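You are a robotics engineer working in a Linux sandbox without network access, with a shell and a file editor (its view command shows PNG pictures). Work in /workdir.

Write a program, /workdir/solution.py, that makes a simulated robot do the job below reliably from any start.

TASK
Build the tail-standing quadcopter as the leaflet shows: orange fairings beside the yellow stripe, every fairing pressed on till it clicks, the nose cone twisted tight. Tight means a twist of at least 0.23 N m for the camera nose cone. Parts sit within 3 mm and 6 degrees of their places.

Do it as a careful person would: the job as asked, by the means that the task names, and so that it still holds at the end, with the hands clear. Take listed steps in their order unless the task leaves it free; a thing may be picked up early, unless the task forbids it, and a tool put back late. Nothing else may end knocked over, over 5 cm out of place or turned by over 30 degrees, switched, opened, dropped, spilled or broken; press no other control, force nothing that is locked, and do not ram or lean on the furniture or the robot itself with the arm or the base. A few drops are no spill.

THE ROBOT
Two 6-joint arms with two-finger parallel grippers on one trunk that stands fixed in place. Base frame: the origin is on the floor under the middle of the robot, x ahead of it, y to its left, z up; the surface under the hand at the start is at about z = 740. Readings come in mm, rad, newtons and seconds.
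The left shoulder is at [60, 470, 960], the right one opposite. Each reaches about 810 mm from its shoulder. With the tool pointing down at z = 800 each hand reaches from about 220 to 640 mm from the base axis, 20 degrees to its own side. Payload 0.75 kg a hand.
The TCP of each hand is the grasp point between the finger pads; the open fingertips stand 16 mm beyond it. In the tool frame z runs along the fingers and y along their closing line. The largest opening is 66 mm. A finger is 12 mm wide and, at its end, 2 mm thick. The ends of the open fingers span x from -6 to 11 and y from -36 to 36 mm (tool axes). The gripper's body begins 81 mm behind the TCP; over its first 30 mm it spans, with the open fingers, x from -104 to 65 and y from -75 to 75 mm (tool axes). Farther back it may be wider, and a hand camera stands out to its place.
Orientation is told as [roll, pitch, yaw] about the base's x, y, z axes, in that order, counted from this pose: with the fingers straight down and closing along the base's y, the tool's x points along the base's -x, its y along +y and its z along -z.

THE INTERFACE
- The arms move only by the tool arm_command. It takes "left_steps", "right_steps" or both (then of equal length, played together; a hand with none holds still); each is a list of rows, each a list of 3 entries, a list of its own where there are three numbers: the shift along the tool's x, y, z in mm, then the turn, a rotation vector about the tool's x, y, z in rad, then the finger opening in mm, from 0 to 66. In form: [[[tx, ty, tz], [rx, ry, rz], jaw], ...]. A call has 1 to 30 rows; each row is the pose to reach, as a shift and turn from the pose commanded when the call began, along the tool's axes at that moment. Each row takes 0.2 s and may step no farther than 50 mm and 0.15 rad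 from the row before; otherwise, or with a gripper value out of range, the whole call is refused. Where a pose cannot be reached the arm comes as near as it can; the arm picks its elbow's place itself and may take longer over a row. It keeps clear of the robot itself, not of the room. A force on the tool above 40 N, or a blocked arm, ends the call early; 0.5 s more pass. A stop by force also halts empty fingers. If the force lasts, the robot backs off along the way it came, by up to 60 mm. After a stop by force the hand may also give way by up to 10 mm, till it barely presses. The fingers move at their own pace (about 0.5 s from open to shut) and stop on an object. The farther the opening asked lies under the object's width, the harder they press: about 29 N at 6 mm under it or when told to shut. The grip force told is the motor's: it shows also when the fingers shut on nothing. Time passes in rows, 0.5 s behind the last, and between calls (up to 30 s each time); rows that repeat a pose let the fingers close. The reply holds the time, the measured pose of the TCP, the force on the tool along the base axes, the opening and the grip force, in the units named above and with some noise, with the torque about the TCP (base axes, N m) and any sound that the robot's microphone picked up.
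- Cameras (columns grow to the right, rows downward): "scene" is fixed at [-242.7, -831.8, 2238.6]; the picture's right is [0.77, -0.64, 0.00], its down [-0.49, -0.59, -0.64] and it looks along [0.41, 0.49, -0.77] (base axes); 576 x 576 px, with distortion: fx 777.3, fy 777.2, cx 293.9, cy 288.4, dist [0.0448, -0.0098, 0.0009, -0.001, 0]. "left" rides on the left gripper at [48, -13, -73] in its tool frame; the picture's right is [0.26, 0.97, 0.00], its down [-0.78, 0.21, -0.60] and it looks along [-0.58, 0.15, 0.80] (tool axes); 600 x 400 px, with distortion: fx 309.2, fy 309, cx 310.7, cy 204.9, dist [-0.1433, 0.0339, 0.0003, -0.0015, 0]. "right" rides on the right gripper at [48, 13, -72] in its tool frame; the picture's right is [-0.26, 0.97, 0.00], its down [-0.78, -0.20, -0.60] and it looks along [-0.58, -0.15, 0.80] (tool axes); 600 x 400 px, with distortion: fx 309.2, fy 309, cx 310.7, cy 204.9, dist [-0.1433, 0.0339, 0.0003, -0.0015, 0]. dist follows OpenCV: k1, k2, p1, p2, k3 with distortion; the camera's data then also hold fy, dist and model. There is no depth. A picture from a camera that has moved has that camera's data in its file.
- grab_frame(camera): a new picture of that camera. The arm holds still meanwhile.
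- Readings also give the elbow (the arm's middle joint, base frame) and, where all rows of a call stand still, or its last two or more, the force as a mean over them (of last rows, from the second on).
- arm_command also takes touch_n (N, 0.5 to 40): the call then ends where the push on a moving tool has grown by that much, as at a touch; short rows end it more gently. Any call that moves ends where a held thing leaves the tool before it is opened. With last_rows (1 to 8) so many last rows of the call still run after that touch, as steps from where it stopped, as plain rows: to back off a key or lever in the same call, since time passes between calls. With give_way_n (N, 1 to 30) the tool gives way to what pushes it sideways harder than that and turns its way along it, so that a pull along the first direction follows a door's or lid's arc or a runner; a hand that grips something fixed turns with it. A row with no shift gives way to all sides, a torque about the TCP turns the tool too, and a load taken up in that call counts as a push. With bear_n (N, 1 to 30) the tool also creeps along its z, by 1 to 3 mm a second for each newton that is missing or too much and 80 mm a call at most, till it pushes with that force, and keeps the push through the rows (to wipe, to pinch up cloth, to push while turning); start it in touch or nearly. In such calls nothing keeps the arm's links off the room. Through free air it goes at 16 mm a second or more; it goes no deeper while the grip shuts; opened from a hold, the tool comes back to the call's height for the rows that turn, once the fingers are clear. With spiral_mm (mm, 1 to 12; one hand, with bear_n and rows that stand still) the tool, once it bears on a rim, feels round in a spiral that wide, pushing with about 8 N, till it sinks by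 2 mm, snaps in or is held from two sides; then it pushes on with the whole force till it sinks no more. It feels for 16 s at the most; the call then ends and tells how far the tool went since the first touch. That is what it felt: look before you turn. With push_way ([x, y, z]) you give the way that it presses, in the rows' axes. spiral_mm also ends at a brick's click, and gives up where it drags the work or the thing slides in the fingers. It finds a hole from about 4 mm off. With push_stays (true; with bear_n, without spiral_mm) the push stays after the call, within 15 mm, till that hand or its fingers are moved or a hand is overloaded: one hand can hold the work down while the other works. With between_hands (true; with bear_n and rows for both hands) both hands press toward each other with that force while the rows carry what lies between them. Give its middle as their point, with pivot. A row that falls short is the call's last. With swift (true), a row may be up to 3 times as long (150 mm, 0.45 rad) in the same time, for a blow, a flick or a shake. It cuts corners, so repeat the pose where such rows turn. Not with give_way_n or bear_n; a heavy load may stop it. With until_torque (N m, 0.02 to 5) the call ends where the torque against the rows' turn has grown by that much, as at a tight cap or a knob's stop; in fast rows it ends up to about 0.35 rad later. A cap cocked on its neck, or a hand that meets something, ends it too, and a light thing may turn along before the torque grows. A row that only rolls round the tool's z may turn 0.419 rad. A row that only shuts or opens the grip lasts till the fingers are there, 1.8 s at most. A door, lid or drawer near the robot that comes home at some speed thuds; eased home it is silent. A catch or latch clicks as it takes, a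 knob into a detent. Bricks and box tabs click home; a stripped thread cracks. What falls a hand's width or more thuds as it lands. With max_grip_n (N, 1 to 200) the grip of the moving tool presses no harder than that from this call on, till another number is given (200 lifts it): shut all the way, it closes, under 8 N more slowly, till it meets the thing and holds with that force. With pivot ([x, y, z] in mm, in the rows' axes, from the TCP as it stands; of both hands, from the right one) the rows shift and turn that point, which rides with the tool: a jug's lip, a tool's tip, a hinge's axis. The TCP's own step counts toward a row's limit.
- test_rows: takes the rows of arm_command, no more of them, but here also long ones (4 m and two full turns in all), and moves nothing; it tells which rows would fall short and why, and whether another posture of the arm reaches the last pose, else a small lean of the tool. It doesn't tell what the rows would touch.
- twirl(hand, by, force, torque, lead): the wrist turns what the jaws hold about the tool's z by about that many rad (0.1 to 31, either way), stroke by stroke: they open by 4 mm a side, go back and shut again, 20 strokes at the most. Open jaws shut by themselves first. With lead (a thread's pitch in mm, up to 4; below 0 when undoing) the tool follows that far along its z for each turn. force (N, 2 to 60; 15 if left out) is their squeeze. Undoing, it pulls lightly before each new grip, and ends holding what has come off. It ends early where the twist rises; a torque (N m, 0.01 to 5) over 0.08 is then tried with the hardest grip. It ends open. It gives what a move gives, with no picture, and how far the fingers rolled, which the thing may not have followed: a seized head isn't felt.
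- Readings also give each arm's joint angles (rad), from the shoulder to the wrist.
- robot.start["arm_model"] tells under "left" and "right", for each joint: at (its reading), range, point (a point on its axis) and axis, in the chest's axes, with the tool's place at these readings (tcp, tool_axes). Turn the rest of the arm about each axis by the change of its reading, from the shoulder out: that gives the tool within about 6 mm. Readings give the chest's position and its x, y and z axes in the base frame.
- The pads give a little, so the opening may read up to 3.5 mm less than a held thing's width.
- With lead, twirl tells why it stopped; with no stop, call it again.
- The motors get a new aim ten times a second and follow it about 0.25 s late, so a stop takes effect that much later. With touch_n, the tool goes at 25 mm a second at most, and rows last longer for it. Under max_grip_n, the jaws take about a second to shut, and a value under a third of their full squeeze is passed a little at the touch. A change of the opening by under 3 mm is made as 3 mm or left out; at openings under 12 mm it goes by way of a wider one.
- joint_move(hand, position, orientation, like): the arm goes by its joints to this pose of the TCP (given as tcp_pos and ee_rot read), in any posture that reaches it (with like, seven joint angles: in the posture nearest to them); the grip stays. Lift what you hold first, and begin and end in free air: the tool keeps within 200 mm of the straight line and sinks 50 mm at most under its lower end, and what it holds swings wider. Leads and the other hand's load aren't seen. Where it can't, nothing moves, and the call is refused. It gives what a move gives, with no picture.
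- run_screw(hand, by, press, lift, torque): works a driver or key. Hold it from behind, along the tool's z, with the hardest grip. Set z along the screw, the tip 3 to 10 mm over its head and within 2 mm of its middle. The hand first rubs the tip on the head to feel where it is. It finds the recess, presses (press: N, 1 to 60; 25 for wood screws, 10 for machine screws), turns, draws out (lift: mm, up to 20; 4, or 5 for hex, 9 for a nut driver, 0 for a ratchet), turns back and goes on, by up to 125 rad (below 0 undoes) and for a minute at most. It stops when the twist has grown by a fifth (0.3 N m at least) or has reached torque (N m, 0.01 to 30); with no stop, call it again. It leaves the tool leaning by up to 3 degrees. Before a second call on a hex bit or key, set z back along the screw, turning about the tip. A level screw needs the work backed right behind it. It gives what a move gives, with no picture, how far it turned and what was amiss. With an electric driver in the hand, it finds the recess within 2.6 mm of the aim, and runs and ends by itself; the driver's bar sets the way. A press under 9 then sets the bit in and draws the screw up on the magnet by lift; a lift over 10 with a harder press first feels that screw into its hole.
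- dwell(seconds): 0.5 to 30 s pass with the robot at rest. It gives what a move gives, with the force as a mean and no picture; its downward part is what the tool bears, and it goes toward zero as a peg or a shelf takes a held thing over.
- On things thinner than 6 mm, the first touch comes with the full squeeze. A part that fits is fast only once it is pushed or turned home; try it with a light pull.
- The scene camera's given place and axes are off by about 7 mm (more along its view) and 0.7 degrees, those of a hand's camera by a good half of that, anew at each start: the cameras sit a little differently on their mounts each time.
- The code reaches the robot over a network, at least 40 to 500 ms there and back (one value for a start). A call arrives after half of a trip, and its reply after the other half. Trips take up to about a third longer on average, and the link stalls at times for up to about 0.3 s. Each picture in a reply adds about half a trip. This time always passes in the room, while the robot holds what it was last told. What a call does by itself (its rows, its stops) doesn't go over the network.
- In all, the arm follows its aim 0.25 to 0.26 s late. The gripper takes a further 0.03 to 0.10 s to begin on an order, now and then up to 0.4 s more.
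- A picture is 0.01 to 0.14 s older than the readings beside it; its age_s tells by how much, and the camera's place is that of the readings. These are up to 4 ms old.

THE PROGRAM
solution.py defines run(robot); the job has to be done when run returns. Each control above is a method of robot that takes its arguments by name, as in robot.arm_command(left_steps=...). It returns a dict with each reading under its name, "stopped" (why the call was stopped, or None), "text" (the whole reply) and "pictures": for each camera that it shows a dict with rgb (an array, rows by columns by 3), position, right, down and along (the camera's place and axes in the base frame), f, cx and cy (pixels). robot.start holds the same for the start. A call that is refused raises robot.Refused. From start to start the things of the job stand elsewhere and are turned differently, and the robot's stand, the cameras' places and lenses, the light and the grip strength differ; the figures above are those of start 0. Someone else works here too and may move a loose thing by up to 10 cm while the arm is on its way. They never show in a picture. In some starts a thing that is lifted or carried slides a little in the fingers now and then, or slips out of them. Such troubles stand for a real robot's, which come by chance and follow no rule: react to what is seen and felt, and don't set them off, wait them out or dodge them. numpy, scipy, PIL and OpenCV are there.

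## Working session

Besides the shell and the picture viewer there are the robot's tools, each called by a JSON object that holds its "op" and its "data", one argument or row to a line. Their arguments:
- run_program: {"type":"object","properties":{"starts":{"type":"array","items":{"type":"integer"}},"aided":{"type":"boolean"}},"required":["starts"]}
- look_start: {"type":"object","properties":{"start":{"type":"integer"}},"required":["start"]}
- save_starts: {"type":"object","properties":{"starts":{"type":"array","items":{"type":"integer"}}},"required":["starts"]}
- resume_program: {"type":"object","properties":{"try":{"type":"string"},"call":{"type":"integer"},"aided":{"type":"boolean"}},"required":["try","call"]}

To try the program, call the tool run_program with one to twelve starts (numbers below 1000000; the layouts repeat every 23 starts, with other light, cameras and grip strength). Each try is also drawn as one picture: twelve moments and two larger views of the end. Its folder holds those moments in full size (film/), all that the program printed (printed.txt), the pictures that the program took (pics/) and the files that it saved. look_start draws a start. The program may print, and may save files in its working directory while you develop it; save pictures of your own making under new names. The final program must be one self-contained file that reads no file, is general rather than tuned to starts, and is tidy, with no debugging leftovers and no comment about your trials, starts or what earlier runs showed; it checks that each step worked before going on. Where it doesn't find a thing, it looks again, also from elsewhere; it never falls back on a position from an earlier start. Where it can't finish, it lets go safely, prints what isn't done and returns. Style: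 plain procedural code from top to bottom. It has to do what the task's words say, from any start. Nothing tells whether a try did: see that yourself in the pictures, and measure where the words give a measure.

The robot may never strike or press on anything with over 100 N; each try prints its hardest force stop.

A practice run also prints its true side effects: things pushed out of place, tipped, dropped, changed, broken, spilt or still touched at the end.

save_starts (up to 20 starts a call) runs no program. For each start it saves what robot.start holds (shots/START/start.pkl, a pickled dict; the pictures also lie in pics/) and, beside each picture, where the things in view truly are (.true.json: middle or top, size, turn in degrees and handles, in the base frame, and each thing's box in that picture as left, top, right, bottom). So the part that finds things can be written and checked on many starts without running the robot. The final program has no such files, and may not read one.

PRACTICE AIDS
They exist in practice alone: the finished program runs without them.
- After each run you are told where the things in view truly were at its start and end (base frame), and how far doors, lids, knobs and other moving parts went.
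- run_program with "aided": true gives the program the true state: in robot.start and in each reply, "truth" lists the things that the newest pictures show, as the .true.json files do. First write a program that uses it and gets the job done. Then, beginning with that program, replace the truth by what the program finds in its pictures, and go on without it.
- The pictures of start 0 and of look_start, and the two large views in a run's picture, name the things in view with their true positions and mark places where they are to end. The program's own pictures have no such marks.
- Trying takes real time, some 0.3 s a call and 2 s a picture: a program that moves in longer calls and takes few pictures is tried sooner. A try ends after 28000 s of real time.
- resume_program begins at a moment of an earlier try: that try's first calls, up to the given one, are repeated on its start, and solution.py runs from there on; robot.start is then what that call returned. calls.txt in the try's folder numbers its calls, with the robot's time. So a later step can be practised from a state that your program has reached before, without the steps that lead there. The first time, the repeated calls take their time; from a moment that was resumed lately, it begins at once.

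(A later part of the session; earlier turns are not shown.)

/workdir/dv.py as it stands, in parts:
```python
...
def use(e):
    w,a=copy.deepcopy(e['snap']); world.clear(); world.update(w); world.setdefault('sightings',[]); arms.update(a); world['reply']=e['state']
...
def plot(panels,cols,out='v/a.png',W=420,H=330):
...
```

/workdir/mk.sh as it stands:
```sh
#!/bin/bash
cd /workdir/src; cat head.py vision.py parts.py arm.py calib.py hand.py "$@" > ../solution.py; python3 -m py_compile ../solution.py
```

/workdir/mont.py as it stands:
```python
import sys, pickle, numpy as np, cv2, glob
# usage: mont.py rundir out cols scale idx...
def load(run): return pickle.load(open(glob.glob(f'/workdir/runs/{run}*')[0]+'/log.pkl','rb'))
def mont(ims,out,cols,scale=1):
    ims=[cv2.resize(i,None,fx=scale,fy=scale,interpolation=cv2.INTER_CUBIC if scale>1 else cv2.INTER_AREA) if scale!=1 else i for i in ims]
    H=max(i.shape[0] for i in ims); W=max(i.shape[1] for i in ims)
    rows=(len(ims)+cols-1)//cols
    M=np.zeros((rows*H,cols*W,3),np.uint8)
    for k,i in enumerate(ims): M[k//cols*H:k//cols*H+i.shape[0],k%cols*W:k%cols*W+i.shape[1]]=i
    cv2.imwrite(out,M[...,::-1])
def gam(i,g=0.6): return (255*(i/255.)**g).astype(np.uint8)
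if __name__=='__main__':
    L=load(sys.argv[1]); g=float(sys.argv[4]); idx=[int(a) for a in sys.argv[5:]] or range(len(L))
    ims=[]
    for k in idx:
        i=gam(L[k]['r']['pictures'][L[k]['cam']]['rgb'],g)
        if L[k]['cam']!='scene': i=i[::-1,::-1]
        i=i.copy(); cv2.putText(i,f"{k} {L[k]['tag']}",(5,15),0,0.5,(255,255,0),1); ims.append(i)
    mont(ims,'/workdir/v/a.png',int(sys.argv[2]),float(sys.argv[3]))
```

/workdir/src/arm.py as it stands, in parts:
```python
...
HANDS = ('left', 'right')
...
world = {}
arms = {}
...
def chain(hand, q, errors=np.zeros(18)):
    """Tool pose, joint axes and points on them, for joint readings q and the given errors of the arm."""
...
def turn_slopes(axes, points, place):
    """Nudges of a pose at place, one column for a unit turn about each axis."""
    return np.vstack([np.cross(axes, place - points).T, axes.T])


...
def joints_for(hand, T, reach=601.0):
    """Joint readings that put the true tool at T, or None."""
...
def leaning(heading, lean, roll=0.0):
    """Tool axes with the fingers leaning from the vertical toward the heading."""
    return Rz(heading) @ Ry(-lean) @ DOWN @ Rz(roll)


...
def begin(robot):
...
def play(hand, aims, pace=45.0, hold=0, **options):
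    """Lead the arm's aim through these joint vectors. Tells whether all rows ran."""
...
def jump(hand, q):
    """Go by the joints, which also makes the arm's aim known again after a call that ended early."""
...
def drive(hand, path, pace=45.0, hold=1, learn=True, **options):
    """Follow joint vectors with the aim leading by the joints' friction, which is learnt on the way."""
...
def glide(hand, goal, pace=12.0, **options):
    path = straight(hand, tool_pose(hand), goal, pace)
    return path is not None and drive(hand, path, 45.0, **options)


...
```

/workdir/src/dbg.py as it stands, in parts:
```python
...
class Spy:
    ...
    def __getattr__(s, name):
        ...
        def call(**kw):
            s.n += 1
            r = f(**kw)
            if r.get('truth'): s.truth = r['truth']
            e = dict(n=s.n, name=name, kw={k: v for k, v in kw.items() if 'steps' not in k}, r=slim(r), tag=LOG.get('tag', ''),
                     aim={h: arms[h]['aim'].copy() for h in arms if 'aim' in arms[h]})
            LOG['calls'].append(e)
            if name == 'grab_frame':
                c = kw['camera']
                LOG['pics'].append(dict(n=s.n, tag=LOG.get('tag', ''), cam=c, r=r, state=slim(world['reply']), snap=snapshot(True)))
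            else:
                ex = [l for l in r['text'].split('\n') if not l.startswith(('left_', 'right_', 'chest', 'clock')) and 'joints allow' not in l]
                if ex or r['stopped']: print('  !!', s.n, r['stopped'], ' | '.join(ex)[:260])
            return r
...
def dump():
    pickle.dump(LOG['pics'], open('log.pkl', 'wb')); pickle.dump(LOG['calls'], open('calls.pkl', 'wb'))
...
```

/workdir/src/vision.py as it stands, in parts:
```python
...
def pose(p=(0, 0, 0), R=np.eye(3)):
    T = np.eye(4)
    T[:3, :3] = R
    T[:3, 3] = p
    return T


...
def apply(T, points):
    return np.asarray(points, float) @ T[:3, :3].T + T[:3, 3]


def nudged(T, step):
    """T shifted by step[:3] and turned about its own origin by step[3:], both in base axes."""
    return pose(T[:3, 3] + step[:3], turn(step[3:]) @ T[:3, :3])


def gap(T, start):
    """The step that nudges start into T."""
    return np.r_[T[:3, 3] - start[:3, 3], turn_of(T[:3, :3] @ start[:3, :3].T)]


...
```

```bash
cd /workdir && cat > src/e11.py <<'EOF'
def up(T, d): return nudged(T, np.array([0, 0, d, 0, 0, 0.]))
@guarded
def run(robot):
    begin(Spy(robot)); rng = np.random.default_rng(1); out = []
    for h in HANDS:
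        s = 1 if h == 'left' else -1
        jump(h, joints_for(h, pose([330, 430 * s, 1030], leaning(-0.2 * s, 0.2))))
    for h in HANDS:
        s = 1 if h == 'left' else -1
        for k in range(9):
            while True:
                az = -s * rng.uniform(0.1, 0.9); r = rng.uniform(380, 700)
                T = pose(arms[h]['shoulder'] + [r * np.cos(az), r * np.sin(az), rng.uniform(0, 40)], leaning(az + rng.uniform(-0.5, 0.5), rng.uniform(0.1, 1.0), rng.uniform(-0.6, 0.6)))
                q = joints_for(h, T, 594)
                if q is not None and q[4] > 0.3 and T[0, 3] < 620: break
            play(h, [q])
            for i in range(5):
                way = rng.choice([-1, 1], 6); a = q - way * np.array([.025, .05, .04, .04, .04, .04]); pace = rng.choice([45, 6])
                play(h, [a], hold=2); q0 = arms[h]['q'].copy(); play(h, [q], pace=pace, hold=1); out.append((h, q, way, arms[h]['q'].copy(), q0, pace))
        jump(h, joints_for(h, pose([330, 430 * s, 1030], leaning(-0.2 * s, 0.2))))
    pickle.dump(out, open('fr.pkl', 'wb'))
    h = 'right'; out = []
    for P, R in [([400, 20, 800], leaning(0.96, 0.6)), ([330, -20, 800], leaning(0.96, 0.2, 0.8))]:
        P = np.array(P, float); arms[h]['jaw'] = 0
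        drive(h, [joints_for(h, pose(P + [0, 0, 150], R))], hold=3); glide(h, pose(P, R))
        for z in (770, 762, 754, 746, 738, 730, 722, 714, 722, 730, 738, 746, 754, 770):
            play(h, [joints_for(h, pose([P[0], P[1], z], R))], hold=2); r = world['reply']
            out.append((arms[h]['aim'].copy(), arms[h]['q'].copy(), r[h + '_wrist_force'], r[h + '_moment']))
        glide(h, pose(P + [0, 0, 150], R))
    pickle.dump(out, open('pr.pkl', 'wb'))
EOF
./mk.sh dbg.py e11.py; python3 - <<'EOF'
import json,glob
for s in (0,1,10):
    t=json.load(open(glob.glob(f'/workdir/shots/{s}/pics/*scene*.true.json')[0]))['things']
    print(s,[(x['name'][:6],x['centre'][:2]) for x in t if abs(x['centre'][1])<160 and x['centre'][0]<480])
EOF
```

```text
0 []
1 [('wing m', [320.0, -119.0])]
10 []
```

{"op": "run_program", "data": {
  "starts": [0,10],
  "aided": true
}}

```text
start 0: the program ran to its end; ended at 336 s after 236 calls; force stops 8, the hardest at 50 N; side effects: none; picture: runs/011_start0/film.png
truly, at the start (base frame, mm): wing middle [564.0, 131.0, 772.0], turned 19.0 degrees; wing motor middle [451.0, -175.0, 771.0], turned -38.0 degrees; wing middle [473.0, 229.0, 772.0], turned -7.0 degrees; wing motor middle [418.0, -218.0, 771.0], turned -38.0 degrees; wing middle [404.0, 320.0, 772.0], turned -17.0 degrees; wing motor middle [385.0, -260.0, 771.0], turned -38.0 degrees; wing middle [532.0, 406.0, 772.0], turned -8.0 degrees; wing motor middle [352.0, -303.0, 771.0], turned -38.0 degrees; blue battery middle [682.0, -196.0, 777.0], turned -67.0 degrees; white fairing middle [612.0, -233.0, 761.0], turned 1.0 degrees; white fairing middle [625.0, -387.0, 761.0], turned -30.0 degrees; orange fairing middle [551.0, -174.0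, 761.0], turned 14.0 degrees; orange fairing middle [546.0, -271.0, 761.0], turned 6.0 degrees; camera nose cone middle [686.0, -299.0, 778.0], turned -77.0 degrees; motor stand middle [402.0, -239.0, 759.0], turned -128.0 degrees; striped fuselage middle [525.0, 0.0, 812.0], turned -90.0 degrees
truly, at the end (base frame, mm): wing middle [564.0, 131.0, 772.0], turned 19.0 degrees; wing motor middle [451.0, -175.0, 771.0], turned -38.0 degrees; wing middle [473.0, 229.0, 772.0], turned -7.0 degrees; wing motor middle [418.0, -218.0, 771.0], turned -38.0 degrees; wing middle [404.0, 320.0, 772.0], turned -17.0 degrees; wing motor middle [385.0, -260.0, 771.0], turned -38.0 degrees; wing middle [532.0, 406.0, 772.0], turned -8.0 degrees; wing motor middle [352.0, -303.0, 771.0], turned -38.0 degrees; blue battery middle [682.0, -196.0, 777.0], turned -67.0 degrees; white fairing middle [612.0, -233.0, 761.0], turned 1.0 degrees; white fairing middle [625.0, -387.0, 761.0], turned -30.0 degrees; orange fairing middle [551.0, -174.0, 761.0], turned 14.0 degrees; orange fairing middle [546.0, -271.0, 761.0], turned 6.0 degrees; camera nose cone middle [686.0, -299.0, 778.0], turned -77.0 degrees; striped fuselage middle [525.0, 0.0, 812.0], turned -90.0 degrees; motor stand middle [402.0, -239.0, 759.0], turned -128.0 degrees
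  !! 213 None stops so far: 4, the hardest at 40 N
  !! 214 None stops so far: 4, the hardest at 40 N
  !! 215 None stops so far: 4, the hardest at 40 N
  !! 216 None stops so far: 4, the hardest at 40 N
  !! 217 None stops so far: 4, the hardest at 40 N
  !! 218 None stops so far: 4, the hardest at 40 N
  !! 219 None stops so far: 4, the hardest at 40 N
  !! 220 None stops so far: 4, the hardest at 40 N
  !! 221 None stops so far: 4, the hardest at 40 N
  !! 222 None stops so far: 4, the hardest at 40 N
  !! 223 None stops so far: 4, the hardest at 40 N
  !! 224 None stops so far: 4, the hardest at 40 N
  !! 225 None stops so far: 4, the hardest at 40 N
  !! 226 None stops so far: 4, the hardest at 40 N
  !! 227 stopped in row 3 (right hand): the force on the tool passed its limit at 40 N (the readings are from after the stop); the commanded pose is now the measured one stops so far: 5, the hardest at 40 N | stopped in row 3 (right hand): the force on the tool passed its limit at 40 N (the readings are from after the stop); the commanded pose is now the measured one
  !! 228 stopped in row 3 (right hand): the force on the tool passed its limit at 49 N (the readings are from after the stop); the commanded pose is now the measured one stops so far: 6, the hardest at 49 N | stopped in row 3 (right hand): the force on the tool passed its limit at 49 N (the readings are from after the stop); the commanded pose is now the measured one
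  !! 229 stopped in row 3 (right hand): the force on the tool passed its limit at 48 N (the readings are from after the stop); the commanded pose is now the measured one stops so far: 7, the hardest at 49 N | stopped in row 3 (right hand): the force on the tool passed its limit at 48 N (the readings are from after the stop); the commanded pose is now the measured one
  !! 230 stopped in row 3 (right hand): the force on the tool passed its limit at 50 N (the readings are from after the stop); the commanded pose is now the measured one stops so far: 8, the hardest at 50 N | stopped in row 3 (right hand): the force on the tool passed its limit at 50 N (the readings are from after the stop); the commanded pose is now the measured one
  !! 231 None stops so far: 8, the hardest at 50 N
  !! 232 None stops so far: 8, the hardest at 50 N
  !! 233 None stops so far: 8, the hardest at 50 N
  !! 234 None stops so far: 8, the hardest at 50 N
  !! 235 None stops so far: 8, the hardest at 50 N
  !! 236 None stops so far: 8, the hardest at 50 N

start 10: the program ran to its end; ended at 381 s after 236 calls; force stops 10, the hardest at 53 N; side effects: none; picture: runs/011_start10/film.png
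truly, at the start (base frame, mm): wing middle [599.0, 149.0, 772.0], turned 15.0 degrees; wing motor middle [427.0, -219.0, 771.0], turned -18.0 degrees; wing middle [429.0, 264.0, 772.0], turned -26.0 degrees; wing motor middle [410.0, -271.0, 771.0], turned -18.0 degrees; wing middle [612.0, 235.0, 772.0], turned 34.0 degrees; wing motor middle [394.0, -322.0, 771.0], turned -18.0 degrees; wing middle [541.0, 383.0, 772.0], turned -10.0 degrees; wing motor middle [377.0, -374.0, 771.0], turned -18.0 degrees; blue battery middle [704.0, -122.0, 777.0], turned -55.0 degrees; white fairing middle [512.0, -146.0, 761.0], turned 29.0 degrees; white fairing middle [512.0, -258.0, 761.0], turned -14.0 degrees; orange fairing middle [576.0, -147.0, 761.0], turned -14.0 degrees; orange fairing middle [585.0, -248.0, 761.0], turned 22.0 degrees; camera nose cone middle [713.0, -216.0, 778.0], turned -93.0 degrees; striped fuselage middle [525.0, 0.0, 812.0], turned -90.0 degrees; motor stand middle [402.0, -296.0, 759.0], turned -108.0 degrees
truly, at the end (base frame, mm): wing middle [599.0, 149.0, 772.0], turned 15.0 degrees; wing motor middle [427.0, -219.0, 771.0], turned -18.0 degrees; wing middle [429.0, 264.0, 772.0], turned -26.0 degrees; wing motor middle [410.0, -271.0, 771.0], turned -18.0 degrees; wing middle [612.0, 235.0, 772.0], turned 34.0 degrees; wing motor middle [394.0, -322.0, 771.0], turned -18.0 degrees; wing middle [541.0, 383.0, 772.0], turned -10.0 degrees; wing motor middle [377.0, -374.0, 771.0], turned -18.0 degrees; blue battery middle [704.0, -122.0, 777.0], turned -55.0 degrees; white fairing middle [512.0, -146.0, 761.0], turned 29.0 degrees; white fairing middle [512.0, -258.0, 761.0], turned -14.0 degrees; orange fairing middle [576.0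, -147.0, 761.0], turned -14.0 degrees; orange fairing middle [585.0, -248.0, 761.0], turned 22.0 degrees; camera nose cone middle [713.0, -216.0, 778.0], turned -93.0 degrees; striped fuselage middle [525.0, 0.0, 812.0], turned -90.0 degrees; motor stand middle [402.0, -296.0, 759.0], turned -108.0 degrees
 the commanded pose is now the measured one
  !! 214 stopped in row 3 (right hand): the force on the tool passed its limit at 40 N (the readings are from after the stop); the commanded pose is now the measured one stops so far: 7, the hardest at 53 N | stopped in row 3 (right hand): the force on the tool passed its limit at 40 N (the readings are from after the stop); the commanded pose is now the measured one
  !! 215 None stops so far: 7, the hardest at 53 N
  !! 216 None stops so far: 7, the hardest at 53 N
  !! 217 None stops so far: 7, the hardest at 53 N
  !! 218 None stops so far: 7, the hardest at 53 N
  !! 219 None stops so far: 7, the hardest at 53 N
  !! 220 None stops so far: 7, the hardest at 53 N
  !! 221 None stops so far: 7, the hardest at 53 N
  !! 222 None stops so far: 7, the hardest at 53 N
  !! 223 None stops so far: 7, the hardest at 53 N
  !! 224 None stops so far: 7, the hardest at 53 N
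  !! 225 None stops so far: 7, the hardest at 53 N
  !! 226 None stops so far: 7, the hardest at 53 N
  !! 227 None stops so far: 7, the hardest at 53 N
  !! 228 stopped in row 2 (right hand): the force on the tool passed its limit at 40 N (the readings are from after the stop); the commanded pose is now the measured one stops so far: 8, the hardest at 53 N | stopped in row 2 (right hand): the force on the tool passed its limit at 40 N (the readings are from after the stop); the commanded pose is now the measured one
  !! 229 stopped in row 3 (right hand): the force on the tool passed its limit at 47 N (the readings are from after the stop); the commanded pose is now the measured one stops so far: 9, the hardest at 53 N | stopped in row 3 (right hand): the force on the tool passed its limit at 47 N (the readings are from after the stop); the commanded pose is now the measured one
  !! 230 stopped in row 3 (right hand): the force on the tool passed its limit at 40 N (the readings are from after the stop); the commanded pose is now the measured one stops so far: 10, the hardest at 53 N | stopped in row 3 (right hand): the force on the tool passed its limit at 40 N (the readings are from after the stop); the commanded pose is now the measured one
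  !! 231 None stops so far: 10, the hardest at 53 N
  !! 232 None stops so far: 10, the hardest at 53 N
  !! 233 None stops so far: 10, the hardest at 53 N
  !! 234 None stops so far: 10, the hardest at 53 N
  !! 235 None stops so far: 10, the hardest at 53 N
  !! 236 None stops so far: 10, the hardest at 53 N
```

```bash
cd /workdir && sed -i "s/if not l.startswith(('left_', 'right_', 'chest', 'clock'))/if not l.startswith(('left_', 'right_', 'chest', 'clock', 'stop'))/; s/print('  !!', s.n, r\['stopped'\], ' | '.join(ex)\[:260\])/print('  !!', s.n, (r['stopped'] or '')[:110], ' | '.join(ex)[:220])/" src/dbg.py && cat > s2.py <<'EOF'
from dv import *
use(load('008')[0])
for h in HANDS: arms[h]['errors']=np.zeros(18)
def torques(h,q):
    T,axes,pts=chain(h,q); sh,el,wr=pts[0],pts[2],pts[3]
    masses=[(0.8,(sh+el)/2,1),(0.73,(el+wr)/2,2),(0.72,apply(T,[-15,0,-105]),5)]
    return np.array([sum(np.cross(p-pts[j],[0,0,-9.81*m/1000])@axes[j] for m,p,k in masses if k>=j) for j in range(6)])
if __name__=='__main__':
    P=[]; S=[[] for j in range(6)]
    for st in (0,10):
        F=pickle.load(open(f'runs/011_start{st}/fr.pkl','rb'))
        for h in HANDS:
            E=[f for f in F if f[0]==h]; tau=np.array([torques(h,f[1]) for f in E]); lag=np.array([f[1]-f[3] for f in E])*1000; way=np.array([f[2] for f in E]); pace=np.array([f[5] for f in E])
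            for j in range(6):
                S[j].append((tau[:,j] if j else np.array([f[1][1] for f in E]),lag[:,j]))
                A=np.c_[np.ones(len(E)),tau[:,j],way[:,j],way[:,j]*np.abs(tau[:,j]),way[:,j]*(pace>10)]; x=np.linalg.lstsq(A,lag[:,j],rcond=1e-3)[0]; print(st,h,j,x,'rms %.2f'%(lag[:,j]-A@x).std())
    plot([(f'j{j} lag vs tau',S[j]) for j in range(6)],3,W=500,H=400)
    for st in (0,):
        for aim,q,F,M in pickle.load(open(f'runs/011_start{st}/pr.pkl','rb')):
            T,axes,pts=chain('right',q); J=turn_slopes(axes,pts,T[:3,3]); tau=J.T@np.r_[np.array(F)/1000,M]
            print(apply(T,[3,0,16]).round(1),np.array(F),np.array(M),'lag',((aim-q)*1000).round(0),'tau',tau.round(1))
EOF
python3 s2.py
```

```text
0 left 0 [ 0.21 -0.    4.71  0.   -1.22] rms 1.68
0 left 1 [-0.12 -3.01  3.83  1.49 -0.88] rms 2.07
0 left 2 [ 36.1  -14.09  34.2   -8.27  -1.24] rms 3.37
0 left 3 [  1.08 -13.52   0.27   4.39   2.4 ] rms 4.68
0 left 4 [-1.92  1.1   1.95 -1.4   0.53] rms 3.76
0 left 5 [  -0.5  -105.36    6.18  -55.16   -0.57] rms 5.05
0 right 0 [ 0.09  0.    4.4   0.   -0.67] rms 2.15
0 right 1 [-1.25 -2.86  2.51  1.79 -0.65] rms 2.35
0 right 2 [14.59 -7.76  2.85  1.23  0.36] rms 3.92
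0 right 3 [-0.78 -9.06  1.5   4.24  0.69] rms 3.38
0 right 4 [ 0.42 -3.71  4.78 -8.8   0.22] rms 3.36
0 right 5 [ 1.63 43.6   5.4  70.49 -2.09] rms 3.68
10 left 0 [-0.09 -0.    5.97  0.    0.05] rms 4.26
10 left 1 [-7.69 -1.83  2.11  1.74  1.26] rms 3.82
10 left 2 [17.16 -8.42  4.21  0.96  1.32] rms 4.59
10 left 3 [-0.44 -5.   -1.04 11.66  0.19] rms 8.86
10 left 4 [ 0.84 -1.44  0.43 -0.64  2.78] rms 4.09
10 left 5 [  0.12  32.22   3.77 -45.12   2.71] rms 10.63
10 right 0 [-0.25  0.    3.4   0.   -0.36] rms 2.71
10 right 1 [-3.05 -2.76  3.19  1.37  0.84] rms 4.32
10 right 2 [ 96.76 -31.12  44.76 -10.88  -0.51] rms 5.65
10 right 3 [  0.88 -41.25   2.12  -4.62   0.48] rms 6.95
10 right 4 [-1.17 -1.43  1.75  1.13 -0.64] rms 3.18
10 right 5 [   0.53 -189.17    4.51 -125.52    2.01] rms 7.64
[397.1  19.3 744.5] [-5.4 -7.1  4.9] [-0.08  0.13 -0.04] lag [ -3.  -8. -14.  -8. -10.   8.] tau [ 0.2 -1.   1.8  0.1  1.1  0.1]
[398.7  21.8 743.5] [ -8.3 -11.3  10.7] [-0.25  0.18  0.  ] lag [ -3.   3. -11.  -9. -12.  10.] tau [ 0.3 -3.2  1.9  0.   1.5  0. ]
[400.5  24.2 743.3] [-10.7 -15.3  19.3] [-0.32  0.26  0.02] lag [ -3.  15.  -9.  -8. -14.  11.] tau [ 0.1 -7.3  0.8  0.   1.4  0. ]
[402.4  27.5 743.4] [-13.4 -18.9  25.1] [-0.35  0.24  0.04] lag [ -3.  27.  -6. -11. -15.  14.] tau [ 0.2 -9.9  0.4 -0.   1.4 -0. ]
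[405.7  29.1 743.6] [ 0.1 -2.   0.7] [ 0.04 -0.04  0.09] lag [0. 0. 0. 0. 0. 0.] tau [-0.6 -0.2  0.3 -0.1  0.1 -0.1]
[407.   31.8 743.8] [-1.  -2.  -0.2] [ 0.1  -0.04  0.03] lag [0. 0. 0. 0. 0. 0.] tau [-0.2  0.5  0.8 -0.   0.3 -0. ]
[408.7  34.5 744. ] [-1.2 -2.2  0.2] [ 0.13 -0.07  0.05] lag [0. 0. 0. 0. 0. 0.] tau [-0.1  0.2  0.7 -0.   0.2 -0. ]
[411.3  38.2 743.8] [ 0.8 -0.7  1.1] [ 0.05 -0.08  0.04] lag [0. 0. 0. 0. 0. 0.] tau [-0.6 -0.7 -0.4 -0.1 -0.2 -0.1]
[411.5  38.6 743.6] [-13.4 -20.7  27.7] [-0.03  0.06  0.03] lag [-2. 57.  5. -3. -0.  2.] tau [ -0.4 -11.9  -0.8  -0.    0.5  -0. ]
[411.4  38.4 743.6] [-3.6 -5.4 15.6] [ 0.11 -0.1   0.07] lag [-2. 38. 12.  0. 10. -1.] tau [ 0.  -8.4 -3.2 -0.1 -1.  -0.1]
[411.2  38.2 743.8] [3.9 6.9 5.6] [ 0.3  -0.26  0.05] lag [-2. 20. 17.  2. 21. -4.] tau [ 0.5 -5.4 -5.2 -0.  -2.3 -0.1]
[409.1  34.5 744. ] [7.6 9.  1.5] [ 0.22 -0.15  0.04] lag [-2.  9. 16.  4. 14. -6.] tau [-0.6 -3.5 -5.  -0.1 -2.3 -0. ]
[406.5  30.7 743.8] [ 6.1  7.6 -1.9] [ 0.18 -0.1  -0.02] lag [-1. -1. 13.  4.  8. -7.] tau [-0.4 -1.  -3.1 -0.  -1.6  0. ]
[402.1  23.7 746.3] [ 5.7  9.9 -7. ] [ 0.13 -0.1  -0.02] lag [ -1. -16.   3.   6.   0. -11.] tau [ 0.5  1.7 -1.9  0.1 -1.3  0. ]
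[330.7 -15.3 761.8] [0.5 0.4 2.8] [-0.11  0.11  0.06] lag [ 1. 15.  1. -3. -1.  8.] tau [-0.1 -1.4 -0.9 -0.  -0.1 -0.1]
[330.7 -15.2 753.4] [0.1 0.  3.1] [-0.09  0.09  0.07] lag [ 1. 14.  0. -4.  1.  7.] tau [ 0.  -1.5 -0.8 -0.  -0.  -0.1]
[330.2 -15.8 744.5] [-0.7 -2.   3.7] [-0.1   0.11  0.07] lag [ 1. 13.  0. -4. -2.  7.] tau [-0.2 -1.4 -0.1 -0.1  0.4 -0.1]
[330.5 -15.2 742.1] [-3.6 -7.5 11.7] [-0.25  0.28  0.08] lag [ 1. 25. -2. -4. -7.  8.] tau [-0.3 -4.1  0.2 -0.1  1.5 -0.1]
[330.6 -14.7 742. ] [ -8.9 -15.4  24.3] [-0.37  0.33  0.16] lag [  1.  42.  -4.  -5. -21.   9.] tau [ 0.  -8.8  0.5 -0.1  2.9 -0.1]
[330.4 -14.7 742.2] [-1.3 -2.7  3.5] [0.09 0.04 0.07] lag [0. 0. 0. 0. 0. 0.] tau [-0.1 -1.3  0.1 -0.   0.4 -0.1]
[329.4 -10.3 742.8] [0.3 1.  0.4] [ 0.1  -0.01  0.02] lag [0. 0. 0. 0. 0. 0.] tau [ 0.2 -0.5 -0.6  0.  -0.3 -0. ]
[330.3  -8.9 742.3] [-1.2 -3.6  2.9] [0.09 0.   0.07] lag [0. 0. 0. 0. 0. 0.] tau [-0.4 -0.9  0.5 -0.1  0.5 -0.1]
[330.4  -6.8 742.4] [-0.5 -1.1  4.1] [ 0.07 -0.05  0.  ] lag [0. 0. 0. 0. 0. 0.] tau [-0.1 -2.  -0.8 -0.  -0.  -0. ]
[330.8  -6.9 741.9] [ -9.9 -14.9  26.4] [0.   0.16 0.05] lag [ -6.  51.   6.  -5. -18.   5.] tau [  0.6 -10.4  -0.7   0.2   2.3  -0. ]
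[330.7  -7.1 742. ] [-4.8 -5.9 15.6] [0.06 0.02 0.07] lag [-6. 34.  8. -6. -4.  4.] tau [ 0.7 -6.9 -1.6  0.1  0.7 -0.1]
[330.6  -7.3 742.1] [-0.9  1.8  5.7] [ 0.24 -0.14  0.04] lag [-6. 16. 12. -5.  8.  2.] tau [ 0.9 -3.5 -2.3  0.2 -0.8 -0. ]
[329.  -10.9 742. ] [ 2.9  7.3 -2.4] [ 0.02 -0.08 -0.01] lag [-5.  1. 12. -4.  5.  2.] tau [ 0.6 -0.4 -2.3  0.1 -1.5 -0. ]
[326.4 -18.5 746.3] [ 4.3  9.9 -5.6] [ 0.1  -0.1  -0.09] lag [ -2. -18.   7.  -3.  -4.   1.] tau [ 0.6  0.7 -2.6  0.2 -2.   0.1]
```

View /workdir/v/a.png

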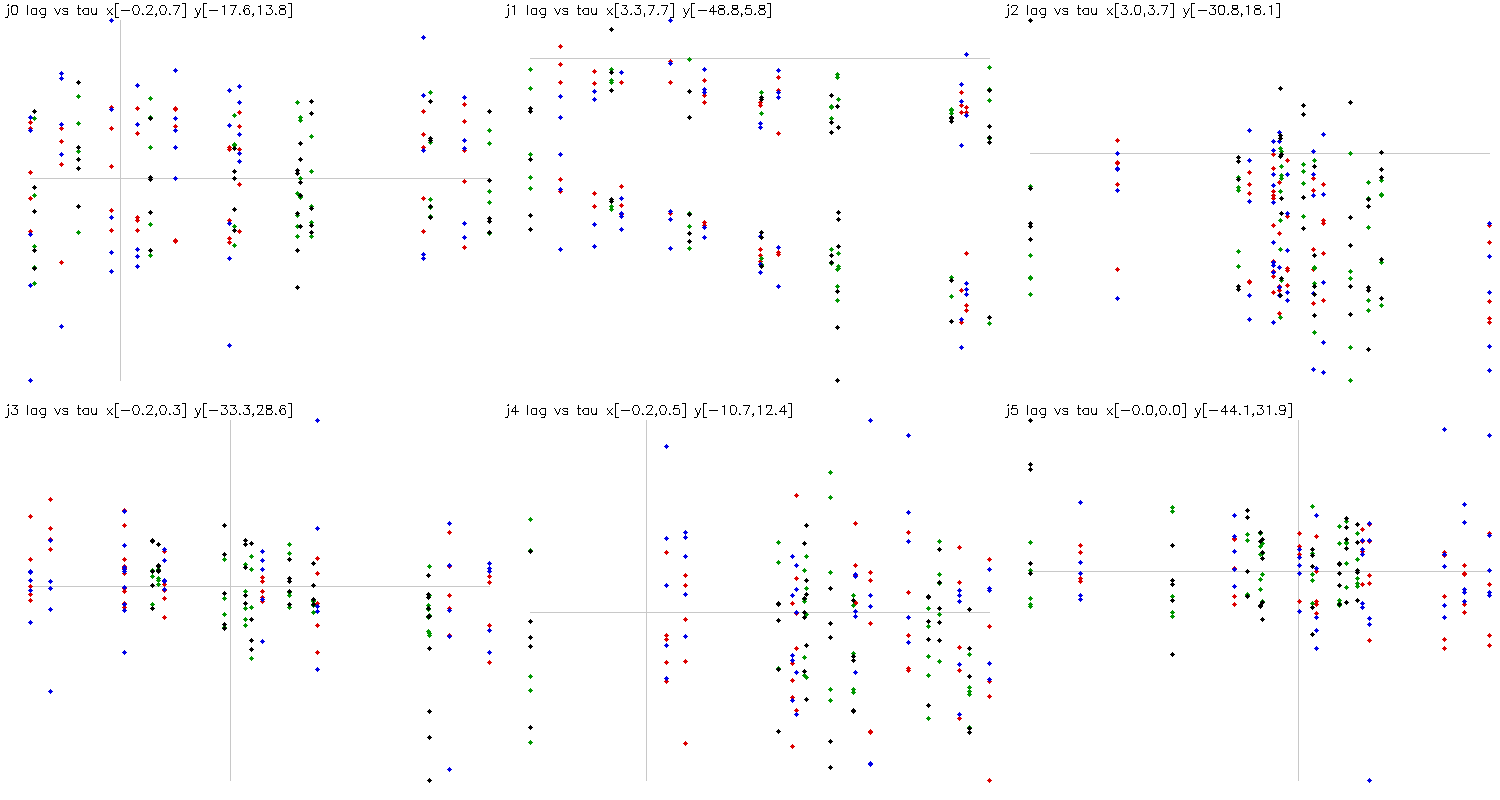

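```bash
cd /workdir && cat > s3.py <<'EOF'
from s2 import *
np.set_printoptions(precision=1)
for st,h in ((10,'left'),(0,'right')):
    F=[f for f in pickle.load(open(f'runs/011_start{st}/fr.pkl','rb')) if f[0]==h]
    for k,f in enumerate(F[:20]):
        if k%5==0: print('q',f[1].round(2))
        a=f[1]-f[2]*np.array([.025,.05,.04,.04,.04,.04]); d=gap(chain(h,f[3])[0],chain(h,f[1])[0])
        print('  ',f[2],f[5],'lag a',((a-f[4])*1000).round(0),'lag q',((f[1]-f[3])*1000).round(0),d[:3],d[3:]*1000)
EOF
python3 s3.py
```

```text
q [-0.6  0.2  1.8 -0.8  0.6  1.2]
   [ 1 -1 -1  1 -1 -1] 45 lag a [ -3.   2. -10.  -3.   2.   0.] lag q [  8. -32. -16.  -8.   1.   1.] [ -5.7   0.2 -23. ] [32.9 35.7 -9.8]
   [-1  1 -1 -1 -1  1] 45 lag a [ 11. -34.   4.  -0.   6.  -4.] lag q [ -4. -10. -15. -11.  -6.  12.] [ -2.6   4.6 -11.9] [20.8 26.6  4.2]
   [ 1 -1 -1  1 -1 -1] 45 lag a [ -6. -13.   6.  -4.  -5.   1.] lag q [  5. -31. -23.   3.  -3. -16.] [ -7.2   1.4 -24.4] [ 32.4  38.  -17.2]
   [-1 -1  1  1  1 -1] 6 lag a [  9.  -9. -10. -11.  -3.  10.] lag q [ -7. -27.  -4.   4.   4. -10.] [  2.4   2.7 -14.8] [16.3 18.9  3.9]
   [-1  1  1 -1  1 -1] 45 lag a [  3. -29. -18.  -4.  -9.   6.] lag q [-15. -10.   2.   3.  -3. -13.] [ 5.   4.8 -4.7] [6.4 2.6 4.8]
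q [-0.6 -0.1  2.1  0.4  0.6 -0.2]
   [ 1 -1 -1  1  1  1] 45 lag a [ -7.   1.   1.   6. -13. -13.] lag q [  9. -28. -13.  -3.  -2.  10.] [ -4.5  -0.9 -16.8] [22.2 34.6 -1.6]
   [-1 -1 -1  1  1  1] 45 lag a [  5.  -9.   6.   7.  -5. -13.] lag q [-13. -29. -19.  13.  11.  -7.] [ -1.3   5.  -18.5] [14.  37.3  9. ]
   [ 1  1 -1 -1  1  1] 6 lag a [-10. -25.  -3.   5.   5.  -6.] lag q [  2.  -6. -20.   2.   5.  -4.] [-4.7  1.6 -9.9] [12.7 19.2 -5.8]
   [ 1  1  1  1 -1 -1] 6 lag a [ -3. -26. -23. -12.   2.  19.] lag q [ 5. -5. -3.  7. -0. -5.] [-2.1 -1.7 -3.5] [ 2.3  9.7 -5.4]
   [ 1 -1  1  1  1  1] 45 lag a [  1.  -5. -18.  -1. -11.  -1.] lag q [  9. -25.  -8. -11.   6.  14.] [ -1.9  -2.3 -12.5] [15.4 18.9 -4.7]
q [-0.9 -0.   2.2  1.2  0.4 -1.1]
   [-1 -1  1 -1  1 -1] 6 lag a [ 10. -10. -15.  -8.  -2.  13.] lag q [ -6. -24.  -2.  -4.   4.   0.] [  1.4   1.9 -11. ] [20.5 14.1  1.5]
   [ 1 -1  1 -1  1  1] 45 lag a [ -1.  -6. -20.   4.  -5.   1.] lag q [ 14. -26.  -5. -18.  -2.  29.] [ -4.1  -3.2 -12. ] [14.4 14.7 -4.5]
   [-1 -1  1  1  1  1] 6 lag a [  8.  -8. -13.  14.  -8.  -9.] lag q [ -8. -21.  -2.  -0.   5.   8.] [  1.6   2.2 -10. ] [10.3 17.3  8.8]
   [ 1  1 -1 -1 -1 -1] 6 lag a [ -4. -26.   3.  10.   0.  -2.] lag q [  6.  -2. -20.   8.   1.  -5.] [-5.9  2.7 -8.8] [16.4 17.1 -5.7]
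   [ 1 -1  1  1  1 -1] 45 lag a [ -7.  -3. -17.  18.  -1. -15.] lag q [ -3. -23.   0.   1.   5.  -5.] [  0.6   0.2 -10.2] [18.4 14.5 -2.7]
q [-0.4 -0.2  2.2 -0.3  0.4  0.6]
   [ 1 -1 -1  1  1 -1] 6 lag a [ -6.   3.  -2. -10.  -9.  10.] lag q [  4. -20. -19. -14.  -3.  10.] [ -5.9   1.4 -16.5] [21.4 38.4 -4.3]
   [-1  1 -1 -1  1  1] 6 lag a [  1. -24.   2.  25.  -8. -30.] lag q [ -5.  -6. -18.  -3.   1.   6.] [-3.7  3.9 -9.6] [ 7.9 22.7  8.2]
   [-1  1  1 -1 -1 -1] 45 lag a [ -4. -24. -16.  20.  -6. -20.] lag q [-18. -15.   3.  29.   1. -44.] [ 3.9  4.3 -4.1] [ 5.8  3.  -1.3]
   [-1 -1  1 -1  1  1] 45 lag a [ -2. -15. -11.  26.  -5. -34.] lag q [ -9. -29.   2.  10.   1. -11.] [  2.6   2.5 -11. ] [ 8.  23.7  6. ]
   [ 1  1 -1 -1 -1 -1] 45 lag a [ -9. -29.   2.  10.   3.  -8.] lag q [  5.  -9. -15.  -4.  -7. -10.] [ -5.8  -0.1 -10.7] [ 19.8  23.7 -16.6]
q [ 0.8  0.6  1.1 -0.3  1.1  0.8]
   [-1 -1 -1 -1 -1 -1] 45 lag a [  3. -10.  -1.   2.   2.   4.] lag q [ -3. -36. -15.  -5.  -5.  -3.] [ -4.4  -0.5 -27.3] [-34.   43.6  -1.5]
   [-1 -1 -1 -1 -1 -1] 45 lag a [ 1. -6. -7. -1.  2.  3.] lag q [ -2. -33. -21.  -4.  -3.  -2.] [ -4.3  -1.9 -27.5] [-36.   43.   -0.8]
   [-1  1  1 -1 -1  1] 45 lag a [ -0. -36. -21.   3.   3. -10.] lag q [-3. -8. -6. -3.  1.  8.] [-1.9  1.  -7.1] [-10.2  10.7   9.5]
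   [ 1  1  1 -1 -1 -1] 6 lag a [  0. -35. -22.  -3.   3.   6.] lag q [ 7. -8. -6. -8.  0. -3.] [ 1.2 -3.1 -7.1] [ -2.5  15.1 -10.4]
   [ 1  1  1  1 -1  1] 45 lag a [ -3. -37. -10.  -3.  -9.  -1.] lag q [ 3. -8. -4.  2. -5.  2.] [ 0.4 -2.8 -6.3] [-13.9  10.2  -2.2]
q [ 0.4  0.3  1.3 -0.   1.3  0.6]
   [-1  1  1 -1 -1 -1] 6 lag a [  1. -28. -17.  -1.  -1.   4.] lag q [-4. -2. -9. -2.  5. -3.] [-1.9  1.6 -4.1] [-0.8  7.3  0.3]
   [-1  1 -1  1  1  1] 6 lag a [  2. -31.  -5.   0.  -2.  -9.] lag q [ -2.  -3. -22.  -1.   3.  11.] [-4.7 -0.5 -8.7] [-9.5 20.  12.7]
   [-1 -1  1  1  1  1] 45 lag a [  3.  -8. -18.  -1.  -0.  -7.] lag q [ -5. -32.  -5.   7.   5.   2.] [  0.    1.2 -17.2] [-20.   26.8   7.6]
   [ 1 -1  1  1  1  1] 45 lag a [ -3.  -8. -15.  -3.  -6.  -2.] lag q [  1. -35.   1.   6.   1.   6.] [  1.7  -0.8 -16.7] [-19.5  28.    5.9]
   [ 1 -1 -1 -1 -1  1] 45 lag a [ -2. -11.  -1.   0.   0.  -5.] lag q [  4. -37. -13.  -4.  -4.   6.] [ -2.3  -2.2 -22.3] [-18.9  50.1   1.8]
q [ 0.9  0.3  1.4 -0.1  1.2  0.2]
   [ 1 -1  1 -1  1  1] 45 lag a [ -4.  -7. -20.   4.  -2.  -9.] lag q [  5. -31.  -4.  -2.   4.   3.] [  1.7  -1.  -16.6] [-24.   21.3  -1.6]
   [-1 -1  1  1 -1  1] 45 lag a [  6.  -9. -16.  -5.   0.  -6.] lag q [ -0. -29.  -9.  -3.   2.   8.] [ -1.2  -0.5 -17.1] [-28.   24.1   7.4]
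   [-1  1  1  1 -1  1] 45 lag a [  4. -30. -19.  -6.   2.  -8.] lag q [-2. -9. -2. -3. -0.  5.] [-1.2  0.5 -5.4] [-8.7  8.8  6.2]
   [ 1  1  1  1 -1 -1] 6 lag a [ -1. -36. -13.  -2.   0.   2.] lag q [ 5. -7. -2. -3. -4. -4.] [ 0.9 -2.1 -4.4] [ -7.4  11.  -10.1]
   [-1  1  1 -1  1 -1] 6 lag a [  2. -30. -14.  -2.   1.   4.] lag q [-2. -7. -4. -5. -0. -2.] [-1.8  0.4 -5.1] [-5.9 10.9 -0.8]
q [ 0.4 -0.1  2.4 -1.6  0.5  1.3]
   [-1 -1 -1 -1 -1  1] 45 lag a [ 3. -2. -2. -4.  5. -1.] lag q [ -8. -20. -14.  -5.  -5.   0.] [ -4.6   0.3 -12.7] [-12.4  31.4   0.7]
   [-1 -1 -1 -1 -1 -1] 45 lag a [-0. -5. -1. -3. -2.  6.] lag q [ -9. -18. -17.  -8.  -4.  -7.] [ -5.7   0.6 -13.4] [-4.5 32.4 -3.1]
   [ 1  1 -1  1 -1 -1] 45 lag a [-11. -20.  -4.   1.  -4.  -7.] lag q [ -2.  -2. -19.  -2.  -8.  -7.] [-5.5 -3.2 -7.3] [ -5.8  16.5 -10. ]
   [-1 -1  1 -1  1  1] 45 lag a [  2.  -2. -20.   6.  -2. -11.] lag q [ -6. -15.  -5.  -8.   6.   6.] [-2.   2.8 -8.3] [-2.7 22.7  8.7]
   [ 1  1 -1  1  1 -1] 45 lag a [ -8. -18.  -2.  -8.  -4.   4.] lag q [  5.  -5. -17.   3.   4.  -6.] [-4.2 -3.1 -8. ] [-3.6 18.8 -3.2]
```

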